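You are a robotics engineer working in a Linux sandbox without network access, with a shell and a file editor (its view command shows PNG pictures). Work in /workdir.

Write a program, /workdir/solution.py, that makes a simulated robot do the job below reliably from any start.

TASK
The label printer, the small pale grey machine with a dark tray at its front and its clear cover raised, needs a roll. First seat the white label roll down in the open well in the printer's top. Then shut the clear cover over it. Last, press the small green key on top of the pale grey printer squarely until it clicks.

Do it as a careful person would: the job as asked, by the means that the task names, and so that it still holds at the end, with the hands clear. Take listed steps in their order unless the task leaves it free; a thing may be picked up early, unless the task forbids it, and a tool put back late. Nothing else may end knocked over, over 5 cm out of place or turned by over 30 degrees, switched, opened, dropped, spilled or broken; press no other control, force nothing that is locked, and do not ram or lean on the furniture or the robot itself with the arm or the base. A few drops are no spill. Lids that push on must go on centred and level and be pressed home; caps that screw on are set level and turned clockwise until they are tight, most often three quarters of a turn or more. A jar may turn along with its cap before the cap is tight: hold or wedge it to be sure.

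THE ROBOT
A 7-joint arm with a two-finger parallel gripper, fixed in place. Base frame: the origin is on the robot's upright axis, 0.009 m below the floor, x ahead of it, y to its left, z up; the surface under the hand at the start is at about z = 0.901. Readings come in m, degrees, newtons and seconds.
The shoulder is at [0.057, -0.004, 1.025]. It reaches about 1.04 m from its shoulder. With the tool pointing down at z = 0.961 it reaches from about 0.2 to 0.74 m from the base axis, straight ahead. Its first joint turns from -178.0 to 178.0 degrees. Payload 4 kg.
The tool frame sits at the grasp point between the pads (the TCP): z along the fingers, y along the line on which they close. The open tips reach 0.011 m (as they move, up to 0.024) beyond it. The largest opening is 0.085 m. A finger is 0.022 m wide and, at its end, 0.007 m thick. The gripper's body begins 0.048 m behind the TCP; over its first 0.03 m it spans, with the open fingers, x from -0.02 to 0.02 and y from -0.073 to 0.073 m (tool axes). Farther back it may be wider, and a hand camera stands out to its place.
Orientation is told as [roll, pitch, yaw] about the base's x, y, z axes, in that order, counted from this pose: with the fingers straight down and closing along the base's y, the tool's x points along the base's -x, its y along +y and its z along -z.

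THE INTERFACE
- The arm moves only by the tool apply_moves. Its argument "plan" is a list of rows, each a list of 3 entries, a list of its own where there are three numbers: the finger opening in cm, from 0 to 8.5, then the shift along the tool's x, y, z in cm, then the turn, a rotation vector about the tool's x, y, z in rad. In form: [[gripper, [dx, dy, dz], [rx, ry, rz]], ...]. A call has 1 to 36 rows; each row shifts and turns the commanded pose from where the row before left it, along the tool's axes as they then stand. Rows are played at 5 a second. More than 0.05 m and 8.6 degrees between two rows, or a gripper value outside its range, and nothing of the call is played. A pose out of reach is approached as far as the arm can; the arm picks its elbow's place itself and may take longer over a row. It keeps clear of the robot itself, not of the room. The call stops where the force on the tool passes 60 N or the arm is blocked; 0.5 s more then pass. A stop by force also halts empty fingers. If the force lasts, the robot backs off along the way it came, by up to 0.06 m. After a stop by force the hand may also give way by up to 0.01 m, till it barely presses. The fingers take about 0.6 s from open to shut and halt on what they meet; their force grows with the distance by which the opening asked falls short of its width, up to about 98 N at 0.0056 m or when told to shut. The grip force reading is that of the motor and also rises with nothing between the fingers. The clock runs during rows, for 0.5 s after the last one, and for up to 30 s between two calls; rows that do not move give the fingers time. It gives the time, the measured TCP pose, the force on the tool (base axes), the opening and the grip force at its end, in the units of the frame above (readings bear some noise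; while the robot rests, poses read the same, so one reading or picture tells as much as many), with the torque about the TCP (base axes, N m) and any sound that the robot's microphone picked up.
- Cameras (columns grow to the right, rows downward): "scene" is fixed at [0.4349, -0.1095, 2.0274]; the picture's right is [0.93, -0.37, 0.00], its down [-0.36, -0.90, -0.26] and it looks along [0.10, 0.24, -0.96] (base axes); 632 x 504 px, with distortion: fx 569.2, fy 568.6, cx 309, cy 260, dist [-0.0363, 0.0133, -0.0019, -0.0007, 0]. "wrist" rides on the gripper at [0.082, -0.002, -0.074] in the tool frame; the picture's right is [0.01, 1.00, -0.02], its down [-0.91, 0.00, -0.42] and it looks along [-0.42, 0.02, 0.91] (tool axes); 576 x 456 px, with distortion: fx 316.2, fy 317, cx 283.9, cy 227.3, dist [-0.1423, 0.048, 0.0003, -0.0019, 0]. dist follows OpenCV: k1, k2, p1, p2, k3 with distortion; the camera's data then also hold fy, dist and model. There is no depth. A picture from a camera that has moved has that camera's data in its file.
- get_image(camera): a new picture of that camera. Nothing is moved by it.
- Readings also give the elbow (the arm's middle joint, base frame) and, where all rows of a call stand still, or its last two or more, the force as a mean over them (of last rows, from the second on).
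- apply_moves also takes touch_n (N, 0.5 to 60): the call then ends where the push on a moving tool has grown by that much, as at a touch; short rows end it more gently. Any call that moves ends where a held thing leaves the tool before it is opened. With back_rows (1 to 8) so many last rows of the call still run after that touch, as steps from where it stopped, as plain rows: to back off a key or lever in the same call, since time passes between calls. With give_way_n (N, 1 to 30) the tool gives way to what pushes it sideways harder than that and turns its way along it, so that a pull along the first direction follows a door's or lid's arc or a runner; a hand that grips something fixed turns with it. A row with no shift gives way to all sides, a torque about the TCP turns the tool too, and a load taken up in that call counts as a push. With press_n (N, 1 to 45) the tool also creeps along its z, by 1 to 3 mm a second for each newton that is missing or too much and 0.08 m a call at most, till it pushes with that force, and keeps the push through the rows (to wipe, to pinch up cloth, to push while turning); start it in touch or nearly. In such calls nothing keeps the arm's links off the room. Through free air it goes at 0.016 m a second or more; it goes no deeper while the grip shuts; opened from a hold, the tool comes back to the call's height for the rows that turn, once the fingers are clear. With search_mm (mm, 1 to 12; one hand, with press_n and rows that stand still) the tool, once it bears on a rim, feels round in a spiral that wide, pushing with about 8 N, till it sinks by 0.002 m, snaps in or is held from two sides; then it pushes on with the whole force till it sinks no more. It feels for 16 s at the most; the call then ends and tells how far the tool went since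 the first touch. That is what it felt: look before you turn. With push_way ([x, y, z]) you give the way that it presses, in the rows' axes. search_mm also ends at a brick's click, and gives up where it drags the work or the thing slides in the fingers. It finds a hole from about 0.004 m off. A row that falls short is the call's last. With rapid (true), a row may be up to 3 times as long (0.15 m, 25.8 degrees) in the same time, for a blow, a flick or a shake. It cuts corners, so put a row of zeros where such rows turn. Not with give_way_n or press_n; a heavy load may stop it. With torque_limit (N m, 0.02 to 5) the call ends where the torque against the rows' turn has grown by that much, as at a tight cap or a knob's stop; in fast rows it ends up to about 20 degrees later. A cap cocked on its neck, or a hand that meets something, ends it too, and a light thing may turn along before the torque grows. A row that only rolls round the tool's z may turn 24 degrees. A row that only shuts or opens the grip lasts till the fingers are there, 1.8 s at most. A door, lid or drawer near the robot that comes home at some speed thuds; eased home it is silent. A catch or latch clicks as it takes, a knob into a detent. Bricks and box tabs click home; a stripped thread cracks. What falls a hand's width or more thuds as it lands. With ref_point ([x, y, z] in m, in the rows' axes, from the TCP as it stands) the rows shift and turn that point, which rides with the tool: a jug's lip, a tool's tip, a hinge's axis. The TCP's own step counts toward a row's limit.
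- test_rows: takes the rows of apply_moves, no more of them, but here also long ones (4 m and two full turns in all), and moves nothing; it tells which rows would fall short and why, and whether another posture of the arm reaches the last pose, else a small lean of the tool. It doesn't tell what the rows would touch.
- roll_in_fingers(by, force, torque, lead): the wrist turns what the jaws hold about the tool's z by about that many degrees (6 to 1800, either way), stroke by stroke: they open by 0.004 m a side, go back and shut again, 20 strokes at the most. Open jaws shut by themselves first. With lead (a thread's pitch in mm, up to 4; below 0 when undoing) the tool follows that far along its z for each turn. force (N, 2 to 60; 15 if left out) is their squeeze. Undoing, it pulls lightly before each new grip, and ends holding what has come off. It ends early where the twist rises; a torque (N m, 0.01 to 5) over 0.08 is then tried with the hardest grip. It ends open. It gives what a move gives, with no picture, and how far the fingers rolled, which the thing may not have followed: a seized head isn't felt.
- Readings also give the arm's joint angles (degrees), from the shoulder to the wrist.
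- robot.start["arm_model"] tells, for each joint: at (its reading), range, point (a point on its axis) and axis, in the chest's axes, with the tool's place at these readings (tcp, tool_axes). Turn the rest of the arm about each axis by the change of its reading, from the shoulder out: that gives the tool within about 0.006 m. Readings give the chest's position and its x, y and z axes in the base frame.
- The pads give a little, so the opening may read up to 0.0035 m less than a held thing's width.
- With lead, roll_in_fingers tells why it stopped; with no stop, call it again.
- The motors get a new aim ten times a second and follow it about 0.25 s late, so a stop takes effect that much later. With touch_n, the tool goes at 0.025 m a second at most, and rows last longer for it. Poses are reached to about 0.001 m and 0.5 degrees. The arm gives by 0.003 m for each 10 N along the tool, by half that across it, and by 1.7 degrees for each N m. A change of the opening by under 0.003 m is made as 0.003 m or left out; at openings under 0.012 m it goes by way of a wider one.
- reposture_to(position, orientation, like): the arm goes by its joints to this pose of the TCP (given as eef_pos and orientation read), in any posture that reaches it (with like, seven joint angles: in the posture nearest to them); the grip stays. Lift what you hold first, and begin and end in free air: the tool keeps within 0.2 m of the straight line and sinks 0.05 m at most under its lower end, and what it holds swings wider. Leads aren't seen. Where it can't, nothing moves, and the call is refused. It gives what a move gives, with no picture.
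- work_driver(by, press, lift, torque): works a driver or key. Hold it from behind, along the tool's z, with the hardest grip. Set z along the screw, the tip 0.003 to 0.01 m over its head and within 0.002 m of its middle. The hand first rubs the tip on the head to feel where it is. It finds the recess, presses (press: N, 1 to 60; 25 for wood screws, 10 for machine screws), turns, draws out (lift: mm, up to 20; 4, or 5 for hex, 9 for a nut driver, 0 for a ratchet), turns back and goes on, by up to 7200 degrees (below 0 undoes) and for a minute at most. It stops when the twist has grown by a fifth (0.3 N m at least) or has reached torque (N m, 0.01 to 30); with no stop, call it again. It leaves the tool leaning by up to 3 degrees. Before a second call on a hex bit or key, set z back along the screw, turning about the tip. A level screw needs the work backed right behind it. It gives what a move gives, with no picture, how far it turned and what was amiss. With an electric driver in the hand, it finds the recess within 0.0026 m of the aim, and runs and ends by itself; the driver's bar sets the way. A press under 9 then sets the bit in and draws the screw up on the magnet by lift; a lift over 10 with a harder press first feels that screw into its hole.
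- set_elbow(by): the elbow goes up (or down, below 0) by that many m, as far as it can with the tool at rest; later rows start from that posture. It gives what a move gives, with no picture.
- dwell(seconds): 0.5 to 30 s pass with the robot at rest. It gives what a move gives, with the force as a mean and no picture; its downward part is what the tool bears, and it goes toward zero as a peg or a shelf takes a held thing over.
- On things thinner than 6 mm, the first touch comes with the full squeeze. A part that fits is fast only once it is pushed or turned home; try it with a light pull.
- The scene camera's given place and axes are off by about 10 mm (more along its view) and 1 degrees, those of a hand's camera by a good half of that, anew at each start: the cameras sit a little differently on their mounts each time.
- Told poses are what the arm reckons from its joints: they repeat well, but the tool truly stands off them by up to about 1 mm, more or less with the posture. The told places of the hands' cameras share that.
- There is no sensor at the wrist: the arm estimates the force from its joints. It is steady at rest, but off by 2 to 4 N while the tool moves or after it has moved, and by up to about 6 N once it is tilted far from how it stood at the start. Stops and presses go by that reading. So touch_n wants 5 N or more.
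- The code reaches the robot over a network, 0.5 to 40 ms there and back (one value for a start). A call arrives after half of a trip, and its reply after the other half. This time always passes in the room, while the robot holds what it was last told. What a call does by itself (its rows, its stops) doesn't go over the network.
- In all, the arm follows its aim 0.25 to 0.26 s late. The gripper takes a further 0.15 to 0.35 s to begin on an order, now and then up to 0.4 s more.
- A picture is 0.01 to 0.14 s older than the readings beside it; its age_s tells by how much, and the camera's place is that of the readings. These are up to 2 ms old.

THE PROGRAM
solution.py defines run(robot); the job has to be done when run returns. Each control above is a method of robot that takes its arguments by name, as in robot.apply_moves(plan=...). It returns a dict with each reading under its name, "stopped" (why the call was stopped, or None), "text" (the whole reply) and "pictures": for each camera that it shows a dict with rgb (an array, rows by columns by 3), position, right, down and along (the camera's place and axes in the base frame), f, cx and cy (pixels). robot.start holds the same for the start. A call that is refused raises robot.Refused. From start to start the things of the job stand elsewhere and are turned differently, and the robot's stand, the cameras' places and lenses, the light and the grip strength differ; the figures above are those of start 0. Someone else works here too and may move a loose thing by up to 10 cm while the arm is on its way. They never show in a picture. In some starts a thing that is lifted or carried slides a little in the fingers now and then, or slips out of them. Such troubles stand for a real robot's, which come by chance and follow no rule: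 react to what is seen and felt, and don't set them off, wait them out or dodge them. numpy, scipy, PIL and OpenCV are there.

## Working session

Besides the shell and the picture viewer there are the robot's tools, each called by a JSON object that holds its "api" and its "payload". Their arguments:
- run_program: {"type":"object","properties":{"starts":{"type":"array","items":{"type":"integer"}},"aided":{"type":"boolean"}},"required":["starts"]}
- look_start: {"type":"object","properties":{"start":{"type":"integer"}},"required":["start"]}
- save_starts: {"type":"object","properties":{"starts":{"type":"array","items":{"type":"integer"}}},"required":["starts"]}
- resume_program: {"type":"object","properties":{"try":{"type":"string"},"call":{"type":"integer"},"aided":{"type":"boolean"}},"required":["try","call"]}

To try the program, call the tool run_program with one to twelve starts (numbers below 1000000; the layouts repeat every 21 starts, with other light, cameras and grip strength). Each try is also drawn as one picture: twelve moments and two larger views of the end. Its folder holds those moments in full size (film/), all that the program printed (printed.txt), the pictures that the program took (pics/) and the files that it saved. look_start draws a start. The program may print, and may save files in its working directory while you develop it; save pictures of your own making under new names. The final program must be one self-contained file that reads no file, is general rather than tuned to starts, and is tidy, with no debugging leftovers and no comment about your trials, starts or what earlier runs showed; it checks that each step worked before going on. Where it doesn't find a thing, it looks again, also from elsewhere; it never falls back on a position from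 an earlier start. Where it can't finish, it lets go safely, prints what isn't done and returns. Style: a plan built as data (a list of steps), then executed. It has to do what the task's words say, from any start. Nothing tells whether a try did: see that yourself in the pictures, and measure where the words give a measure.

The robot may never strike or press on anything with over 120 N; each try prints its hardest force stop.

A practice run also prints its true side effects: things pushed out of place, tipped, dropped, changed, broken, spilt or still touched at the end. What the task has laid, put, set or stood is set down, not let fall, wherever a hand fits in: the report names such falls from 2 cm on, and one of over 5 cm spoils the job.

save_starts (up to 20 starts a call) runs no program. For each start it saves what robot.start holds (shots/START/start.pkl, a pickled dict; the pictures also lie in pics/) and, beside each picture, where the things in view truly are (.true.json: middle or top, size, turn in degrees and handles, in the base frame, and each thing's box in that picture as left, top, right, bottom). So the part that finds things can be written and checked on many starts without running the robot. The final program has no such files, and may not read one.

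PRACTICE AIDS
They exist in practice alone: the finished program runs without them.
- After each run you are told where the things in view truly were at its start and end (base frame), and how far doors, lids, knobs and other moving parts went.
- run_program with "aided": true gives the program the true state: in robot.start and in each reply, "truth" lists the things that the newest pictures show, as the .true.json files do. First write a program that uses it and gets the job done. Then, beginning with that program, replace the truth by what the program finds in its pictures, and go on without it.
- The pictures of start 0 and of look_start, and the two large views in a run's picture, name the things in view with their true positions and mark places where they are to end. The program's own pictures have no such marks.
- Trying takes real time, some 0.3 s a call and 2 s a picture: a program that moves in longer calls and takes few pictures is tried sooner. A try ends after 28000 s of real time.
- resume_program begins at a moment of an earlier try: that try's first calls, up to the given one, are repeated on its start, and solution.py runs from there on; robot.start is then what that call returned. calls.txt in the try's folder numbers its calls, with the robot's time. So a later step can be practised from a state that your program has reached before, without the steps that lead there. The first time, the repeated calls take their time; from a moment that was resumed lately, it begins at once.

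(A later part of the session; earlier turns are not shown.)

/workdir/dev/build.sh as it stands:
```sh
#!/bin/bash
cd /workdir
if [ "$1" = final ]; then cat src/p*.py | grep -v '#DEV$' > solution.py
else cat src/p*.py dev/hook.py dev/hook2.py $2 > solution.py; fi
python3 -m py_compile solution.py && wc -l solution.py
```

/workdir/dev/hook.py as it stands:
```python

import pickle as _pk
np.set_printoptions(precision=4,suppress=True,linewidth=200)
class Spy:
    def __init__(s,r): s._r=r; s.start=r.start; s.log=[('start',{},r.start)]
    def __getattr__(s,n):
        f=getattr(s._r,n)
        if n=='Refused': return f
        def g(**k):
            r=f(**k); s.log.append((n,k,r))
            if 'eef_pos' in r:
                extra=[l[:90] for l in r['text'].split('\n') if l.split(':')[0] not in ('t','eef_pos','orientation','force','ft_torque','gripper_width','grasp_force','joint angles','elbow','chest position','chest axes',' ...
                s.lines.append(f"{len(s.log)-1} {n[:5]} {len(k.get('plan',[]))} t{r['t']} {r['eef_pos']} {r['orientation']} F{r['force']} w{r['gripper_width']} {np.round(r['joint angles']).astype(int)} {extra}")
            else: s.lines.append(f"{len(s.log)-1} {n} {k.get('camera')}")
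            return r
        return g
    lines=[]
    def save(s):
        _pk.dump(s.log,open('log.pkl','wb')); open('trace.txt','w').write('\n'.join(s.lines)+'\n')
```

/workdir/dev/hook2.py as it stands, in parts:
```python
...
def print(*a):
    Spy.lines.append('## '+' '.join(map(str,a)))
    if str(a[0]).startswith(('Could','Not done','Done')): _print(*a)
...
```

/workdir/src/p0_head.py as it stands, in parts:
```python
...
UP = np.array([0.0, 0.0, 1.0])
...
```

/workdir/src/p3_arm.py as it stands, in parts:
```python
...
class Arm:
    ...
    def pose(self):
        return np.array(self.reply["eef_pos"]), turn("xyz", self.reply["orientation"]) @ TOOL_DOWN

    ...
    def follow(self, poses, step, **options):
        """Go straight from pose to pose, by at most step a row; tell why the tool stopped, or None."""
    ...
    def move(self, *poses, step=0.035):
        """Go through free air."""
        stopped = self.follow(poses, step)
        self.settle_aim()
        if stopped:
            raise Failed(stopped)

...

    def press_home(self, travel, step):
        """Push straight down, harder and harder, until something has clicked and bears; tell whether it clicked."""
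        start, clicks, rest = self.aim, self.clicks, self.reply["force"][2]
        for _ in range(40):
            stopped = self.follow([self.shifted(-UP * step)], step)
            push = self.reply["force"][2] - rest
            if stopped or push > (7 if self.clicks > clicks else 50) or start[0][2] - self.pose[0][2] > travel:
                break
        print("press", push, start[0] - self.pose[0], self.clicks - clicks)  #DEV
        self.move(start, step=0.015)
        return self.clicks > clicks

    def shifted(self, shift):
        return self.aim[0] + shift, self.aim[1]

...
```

```bash
cd /workdir && for d in runs/008*; do echo $d; grep '^##' $d/trace.txt | sed 's/np.float64//g'; done; tail -42 runs/008_start6/trace.txt | cut -c1-200
```

```text
runs/008_start19
## printer [0.5 0.2 0.5 0.3 0.1] 5 6 1.2
## roll [ 1.1 -0.6  3. ] [np.float32(1.0)]
## roll [ 0.9 -0.2  1.1] 1.0
## roll [ 0.9 -0.2  0.7] 1.0
## held [ 0.1 -0.1 -0.4] 0.88 [-0.0001  0.     -0.0001]
## held [ 0.5 -0.3  0.5] 0.81 [-0.0001  0.0001 -0.0001]
## printer [0.3 0.5 0.5 0.3 0.1] None
## held [ 0.5  0.2 -0.1] 0.89 [-0.0002 -0.0002 -0.0001]
## release 0.011071452495194412
## printer [0.4 0.3 0.5 0.3 0.1] [0.98 0.6 ]
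## press 29.400000000000002 [0.0008 0.0004 0.0127] 1
## printer [0.5 0.3 0.5 0.3 0.1] -2.0
## press 8.0 [-0.0003 -0.0003  0.0075] 1
## Done: the roll is seated, the cover is shut and the key has clicked.
runs/008_start25
## printer [-0.9 -0.4  1.4  0.1 -0.3] 5 6 1.1
## roll [-0.2  0.1  3. ] [np.float32(1.0)]
## roll [-0.6 -0.3  1.1] 1.0
## roll [-0.6 -0.4  0.9] 1.0
## held [-0.9 -0.3  0.5] 0.96 [-0.0003  0.0001 -0.    ]
## held [-0.1  0.2  0.5] 0.79 [0.     0.0002 0.0004]
## printer [-1.  -0.4  1.4  0.1 -0.3] None
## held [-0.4 -0.3  0.4] 0.78 [-0.0003  0.0001 -0.0004]
## release 0.009351650665274769
## printer [-0.6 -0.5  1.4  0.1 -0.3] [0.98 0.58]
## press 34.7 [ 0.002  -0.0001  0.0147] 1
## printer [-0.6 -0.7  1.4  0.1 -0.3] -2.0
## press 8.0 [0.     0.0001 0.0079] 1
## Done: the roll is seated, the cover is shut and the key has clicked.
runs/008_start6
## printer [-0.1 -1.6  0.6 -0.1 -0.4] 5 6 1.9
## roll [0.7 0.  2.3] [np.float32(1.0)]
## roll [-0.2 -0.4 -0.5] 0.93
## roll [-0.3 -1.   0.7] 0.96
## held [-0.8 -0.4 -0.7] 0.97 [-0.0003  0.0003 -0.0008]
## held [-0.5 -0.7 -0.1] 0.86 [ 0.0005  0.0001 -0.0031]
## printer [-1.5 -0.8  0.6 -0.1 -0.4] None
## held [-0.6 -0.4 -0.7] 0.82 [ 0.0002  0.0003 -0.0005]
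## release 0.008712888230261926
## printer [-0.3 -1.4  0.6 -0.1 -0.3] [0.98 0.59]
## press 37.800000000000004 [-0.002   0.0005  0.0133] 1
## printer [-0.6 -1.1  0.6 -0.1 -0.3] 2.0
## press 7.4 [-0.0002  0.0004  0.008 ] 1
## Done: the roll is seated, the cover is shut and the key has clicked.
runs/008_start9
## printer [-0.1 -0.2 -0.9 -0.2 -0.1] 5 6 2.3
## roll [-0.5  0.7  0.3] [np.float32(1.0)]
## roll [-0.5  0.5 -0.9] 1.0
## roll [-0.7  0.3 -0.4] 0.92
## held [-0.9  0.5 -0.1] 0.97 [ 0.0001  0.0007 -0.0006]
## held [-0.2 -0.1 -0.2] 0.97 [0.0002 0.0004 0.0003]
## printer [-0.6  0.2 -0.9 -0.2 -0.1] None
## held [-1.   0.1 -0.7] 0.88 [ 0.0001 -0.0001  0.0002]
## release 0.010187972908065494
## printer [-0.5  0.2 -0.9 -0.2 -0.1] [1.01 0.65]
## press 8.200000000000001 [-0.0001 -0.0007  0.0135] 1
## printer [-0.6  0.6 -0.9 -0.2 -0.1] -2.0
## press 8.399999999999999 [0.0001 0.0008 0.0071] 1
## Done: the roll is seated, the cover is shut and the key has clicked.
35 apply 6 t55.5 [0.8725, -0.1177, 0.9791] [-0.1, 30.1, 175.8] F[2.2, -0.4, 0.5] w0.0 [-13  58 -16  34  13  59   1] []
36 apply 21 t62.2 [0.7462, -0.1083, 0.9316] [-0.1, 37.7, 175.8] F[1.9, 1.3, -0.2] w0.0 [-20  38 -15  89  16  17  -6] []
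37 apply 2 t63.1 [0.7472, -0.1075, 0.9284] [-0.1, 37.7, 175.8] F[1.7, 0.3, -0.1] w0.0 [-20  38 -14  89  16  17  -6] []
38 apply 2 t64.1 [0.7472, -0.1078, 0.926] [-0.1, 37.7, 175.8] F[0.9, 0.3, -0.6] w0.0 [-20  38 -14  89  16  16  -6] []
39 apply 2 t65.0 [0.7472, -0.1078, 0.9228] [-0.1, 37.6, 175.8] F[0.3, -0.5, -1.6] w0.0 [-20  39 -14  89  16  16  -6] []
40 apply 2 t66.0 [0.7473, -0.108, 0.9225] [-0.1, 38.0, 175.9] F[-0.7, -0.9, 3.3] w0.0 [-20  39 -14  90  16  15  -6] []
41 apply 2 t66.9 [0.7472, -0.1079, 0.9223] [0.0, 38.2, 175.9] F[-2.1, -0.7, 6.2] w0.0 [-19  39 -14  90  16  15  -6] []
42 apply 2 t67.8 [0.7472, -0.1078, 0.9221] [0.0, 38.4, 175.9] F[-3.5, -0.5, 8.5] w0.0 [-19  39 -14  90  16  14  -6] []
43 apply 2 t68.8 [0.7471, -0.1078, 0.9219] [0.0, 38.5, 175.9] F[-5.4, -0.2, 11.8] w0.0 [-19  39 -14  90  16  14  -7] []
44 apply 2 t69.7 [0.747, -0.1078, 0.9217] [0.1, 38.7, 175.9] F[-7.0, 0.1, 15.2] w0.0 [-19  39 -13  90  16  14  -7] []
45 apply 2 t70.6 [0.7469, -0.1078, 0.9216] [0.0, 38.8, 176.0] F[-9.3, 1.1, 18.7] w0.0 [-19  39 -13  90  16  14  -7] []
46 apply 2 t71.6 [0.7467, -0.1078, 0.9211] [0.1, 38.9, 176.0] F[-10.8, 1.3, 22.3] w0.0 [-19  39 -13  91  16  13  -7] []
47 apply 2 t72.5 [0.7466, -0.1078, 0.921] [0.1, 39.1, 176.0] F[-12.5, 1.6, 25.7] w0.0 [-19  39 -13  91  16  13  -7] []
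48 apply 2 t73.5 [0.7465, -0.1078, 0.9208] [0.1, 39.2, 176.1] F[-16.7, 1.8, 30.1] w0.0 [-19  39 -13  91  16  13  -7] []
49 apply 2 t74.4 [0.7465, -0.1078, 0.9207] [0.2, 39.3, 176.1] F[-17.2, 1.8, 31.9] w0.0 [-19  39 -13  91  16  12  -7] []
50 apply 2 t75.3 [0.7466, -0.1078, 0.921] [0.2, 39.4, 176.1] F[-18.9, 2.1, 35.3] w0.0 [-19  39 -13  91  16  12  -7] []
51 apply 2 t76.3 [0.7465, -0.1078, 0.9208] [0.2, 39.6, 176.1] F[-20.4, 2.3, 38.8] w0.0 [-19  39 -13  91  16  12  -7] []
52 apply 2 t77.2 [0.7494, -0.1083, 0.9181] [0.2, 40.1, 176.1] F[-14.0, 1.1, 37.6] w0.0 [-19  39 -12  92  16  11  -7] ['heard: click']
## press 37.800000000000004 [-0.002   0.0005  0.0133] 1
53 apply 4 t78.5 [0.7475, -0.1086, 0.9316] [-0.1, 37.8, 175.8] F[2.1, -1.0, -2.6] w0.0 [-20  38 -14  89  15  17  -6] []
54 apply 2 t79.5 [0.7472, -0.1082, 0.9716] [-0.1, 37.9, 175.8] F[1.6, -0.6, -2.6] w0.0 [-21  35 -16  86  14  23  -5] []
55 apply 2 t81.2 [0.7472, -0.1082, 0.9716] [-0.1, 37.9, 175.8] F[1.4, -0.5, -2.3] w0.0851 [-21  35 -16  86  14  23  -5] []
56 apply 2 t82.2 [0.7096, -0.1052, 1.0192] [0.0, 35.1, 175.9] F[2.0, -1.3, -2.6] w0.0851 [-24  29 -19  86  12  32  -3] []
57 get_image wrist
## printer [-0.6 -1.1  0.6 -0.1 -0.3] 2.0
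58 apply 2 t84.0 [0.71, -0.1052, 1.0199] [-0.1, 35.1, 175.9] F[1.1, -1.0, -1.9] w0.0 [-24  29 -19  86  12  32  -3] []
59 apply 16 t87.8 [0.7377, -0.1399, 0.9236] [-0.1, 0.0, -94.1] F[1.0, 0.1, 0.1] w0.0 [-17  66 -34  20  31  96  91] []
60 apply 1 t88.5 [0.7372, -0.1399, 0.9157] [0.0, 0.0, -94.1] F[1.8, 1.5, 0.3] w0.0 [-17  66 -34  23  30  94  91] []
61 apply 2 t89.4 [0.7375, -0.1403, 0.9134] [0.0, 0.0, -94.1] F[2.4, 0.6, -0.8] w0.0 [-17  66 -34  23  30  94  91] []
62 apply 2 t90.4 [0.7376, -0.1404, 0.9122] [0.0, 0.0, -94.1] F[2.1, 0.3, -0.5] w0.0 [-17  66 -34  23  30  94  91] []
63 apply 2 t91.3 [0.7379, -0.1403, 0.9104] [0.1, 0.0, -94.1] F[2.5, 0.6, 0.9] w0.0 [-17  66 -34  24  30  94  90] []
64 apply 2 t92.2 [0.7377, -0.1402, 0.9091] [0.1, 0.0, -94.1] F[1.5, 0.0, 2.5] w0.0 [-17  66 -34  24  30  93  90] []
65 apply 2 t93.2 [0.7378, -0.1403, 0.9084] [0.1, 0.0, -94.1] F[1.4, 0.0, 3.2] w0.0 [-18  66 -34  24  30  93  90] ['heard: click']
66 apply 2 t94.1 [0.7377, -0.1404, 0.9077] [0.1, -0.1, -94.1] F[1.1, -0.5, 4.7] w0.0 [-18  66 -34  24  30  93  90] []
67 apply 2 t95.0 [0.7376, -0.1404, 0.9076] [0.2, -0.1, -94.1] F[0.6, -0.4, 7.7] w0.0 [-18  66 -34  25  30  93  90] []
## press 7.4 [-0.0002  0.0004  0.008 ] 1
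68 apply 1 t95.8 [0.7377, -0.1402, 0.9153] [0.0, 0.0, -94.1] F[0.7, 1.1, -0.5] w0.0 [-17  66 -33  22  30  95  91] []
69 apply 3 t96.9 [0.7172, -0.1392, 0.9569] [0.1, 0.0, -94.1] F[2.1, 1.1, 0.0] w0.0 [-19  61 -34  27  29  96  90] []
70 apply 2 t98.7 [0.7174, -0.1387, 0.9568] [0.0, 0.0, -94.1] F[1.9, 1.2, -0.1] w0.0851 [-19  61 -34  27  29  96  90] []
71 apply 14 t102.0 [0.7127, -0.1065, 1.0203] [-0.4, 35.2, 175.7] F[2.0, 1.8, -1.8] w0.0851 [-24  29 -20  85  12  32  -3] []
72 get_image wrist
## Done: the roll is seated, the cover is shut and the key has clicked.
```

View /workdir/runs/008_start6/film.png

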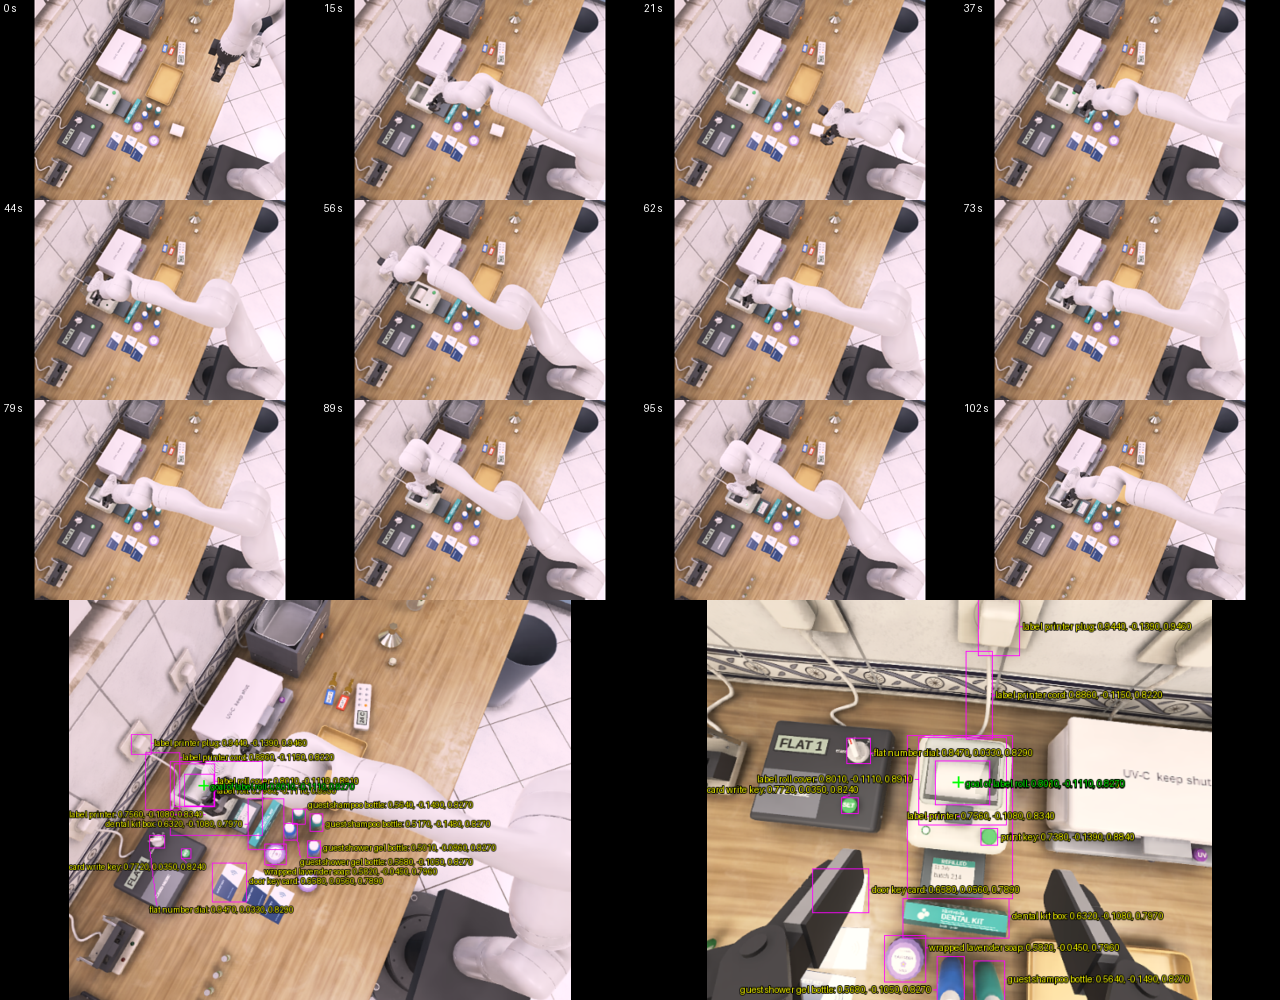

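```bash
cd /workdir && python3 - <<'E'
p=open('src/p3_arm.py').read()
a=p.index('    def press_home'); b=p.index('    def shifted')
p=p[:a]+'''    def press_home(self, travel, step):
        """Push down harder and harder, yielding sideways, till something has clicked and bears; tell if it clicked."""
        start, clicks, rest = self.aim, self.clicks, np.array(self.reply["force"])
        push = np.zeros(3)
        for _ in range(40):
            stopped = self.follow([self.shifted(push * [0.0003, 0.0003, 0] * (push[2] > 5) - UP * step)], 2 * step)
            push = self.reply["force"] - rest
            if stopped or push[2] > (7 if self.clicks > clicks else 50) or start[0][2] - self.pose[0][2] > travel:
                break
        print("press", push, start[0] - self.pose[0], self.clicks - clicks)  #DEV
        self.move(start, step=0.015)
        return self.clicks > clicks

'''+p[b:]
open('src/p3_arm.py','w').write(p)
E
dev/build.sh dev
```

```text
1035 solution.py
```

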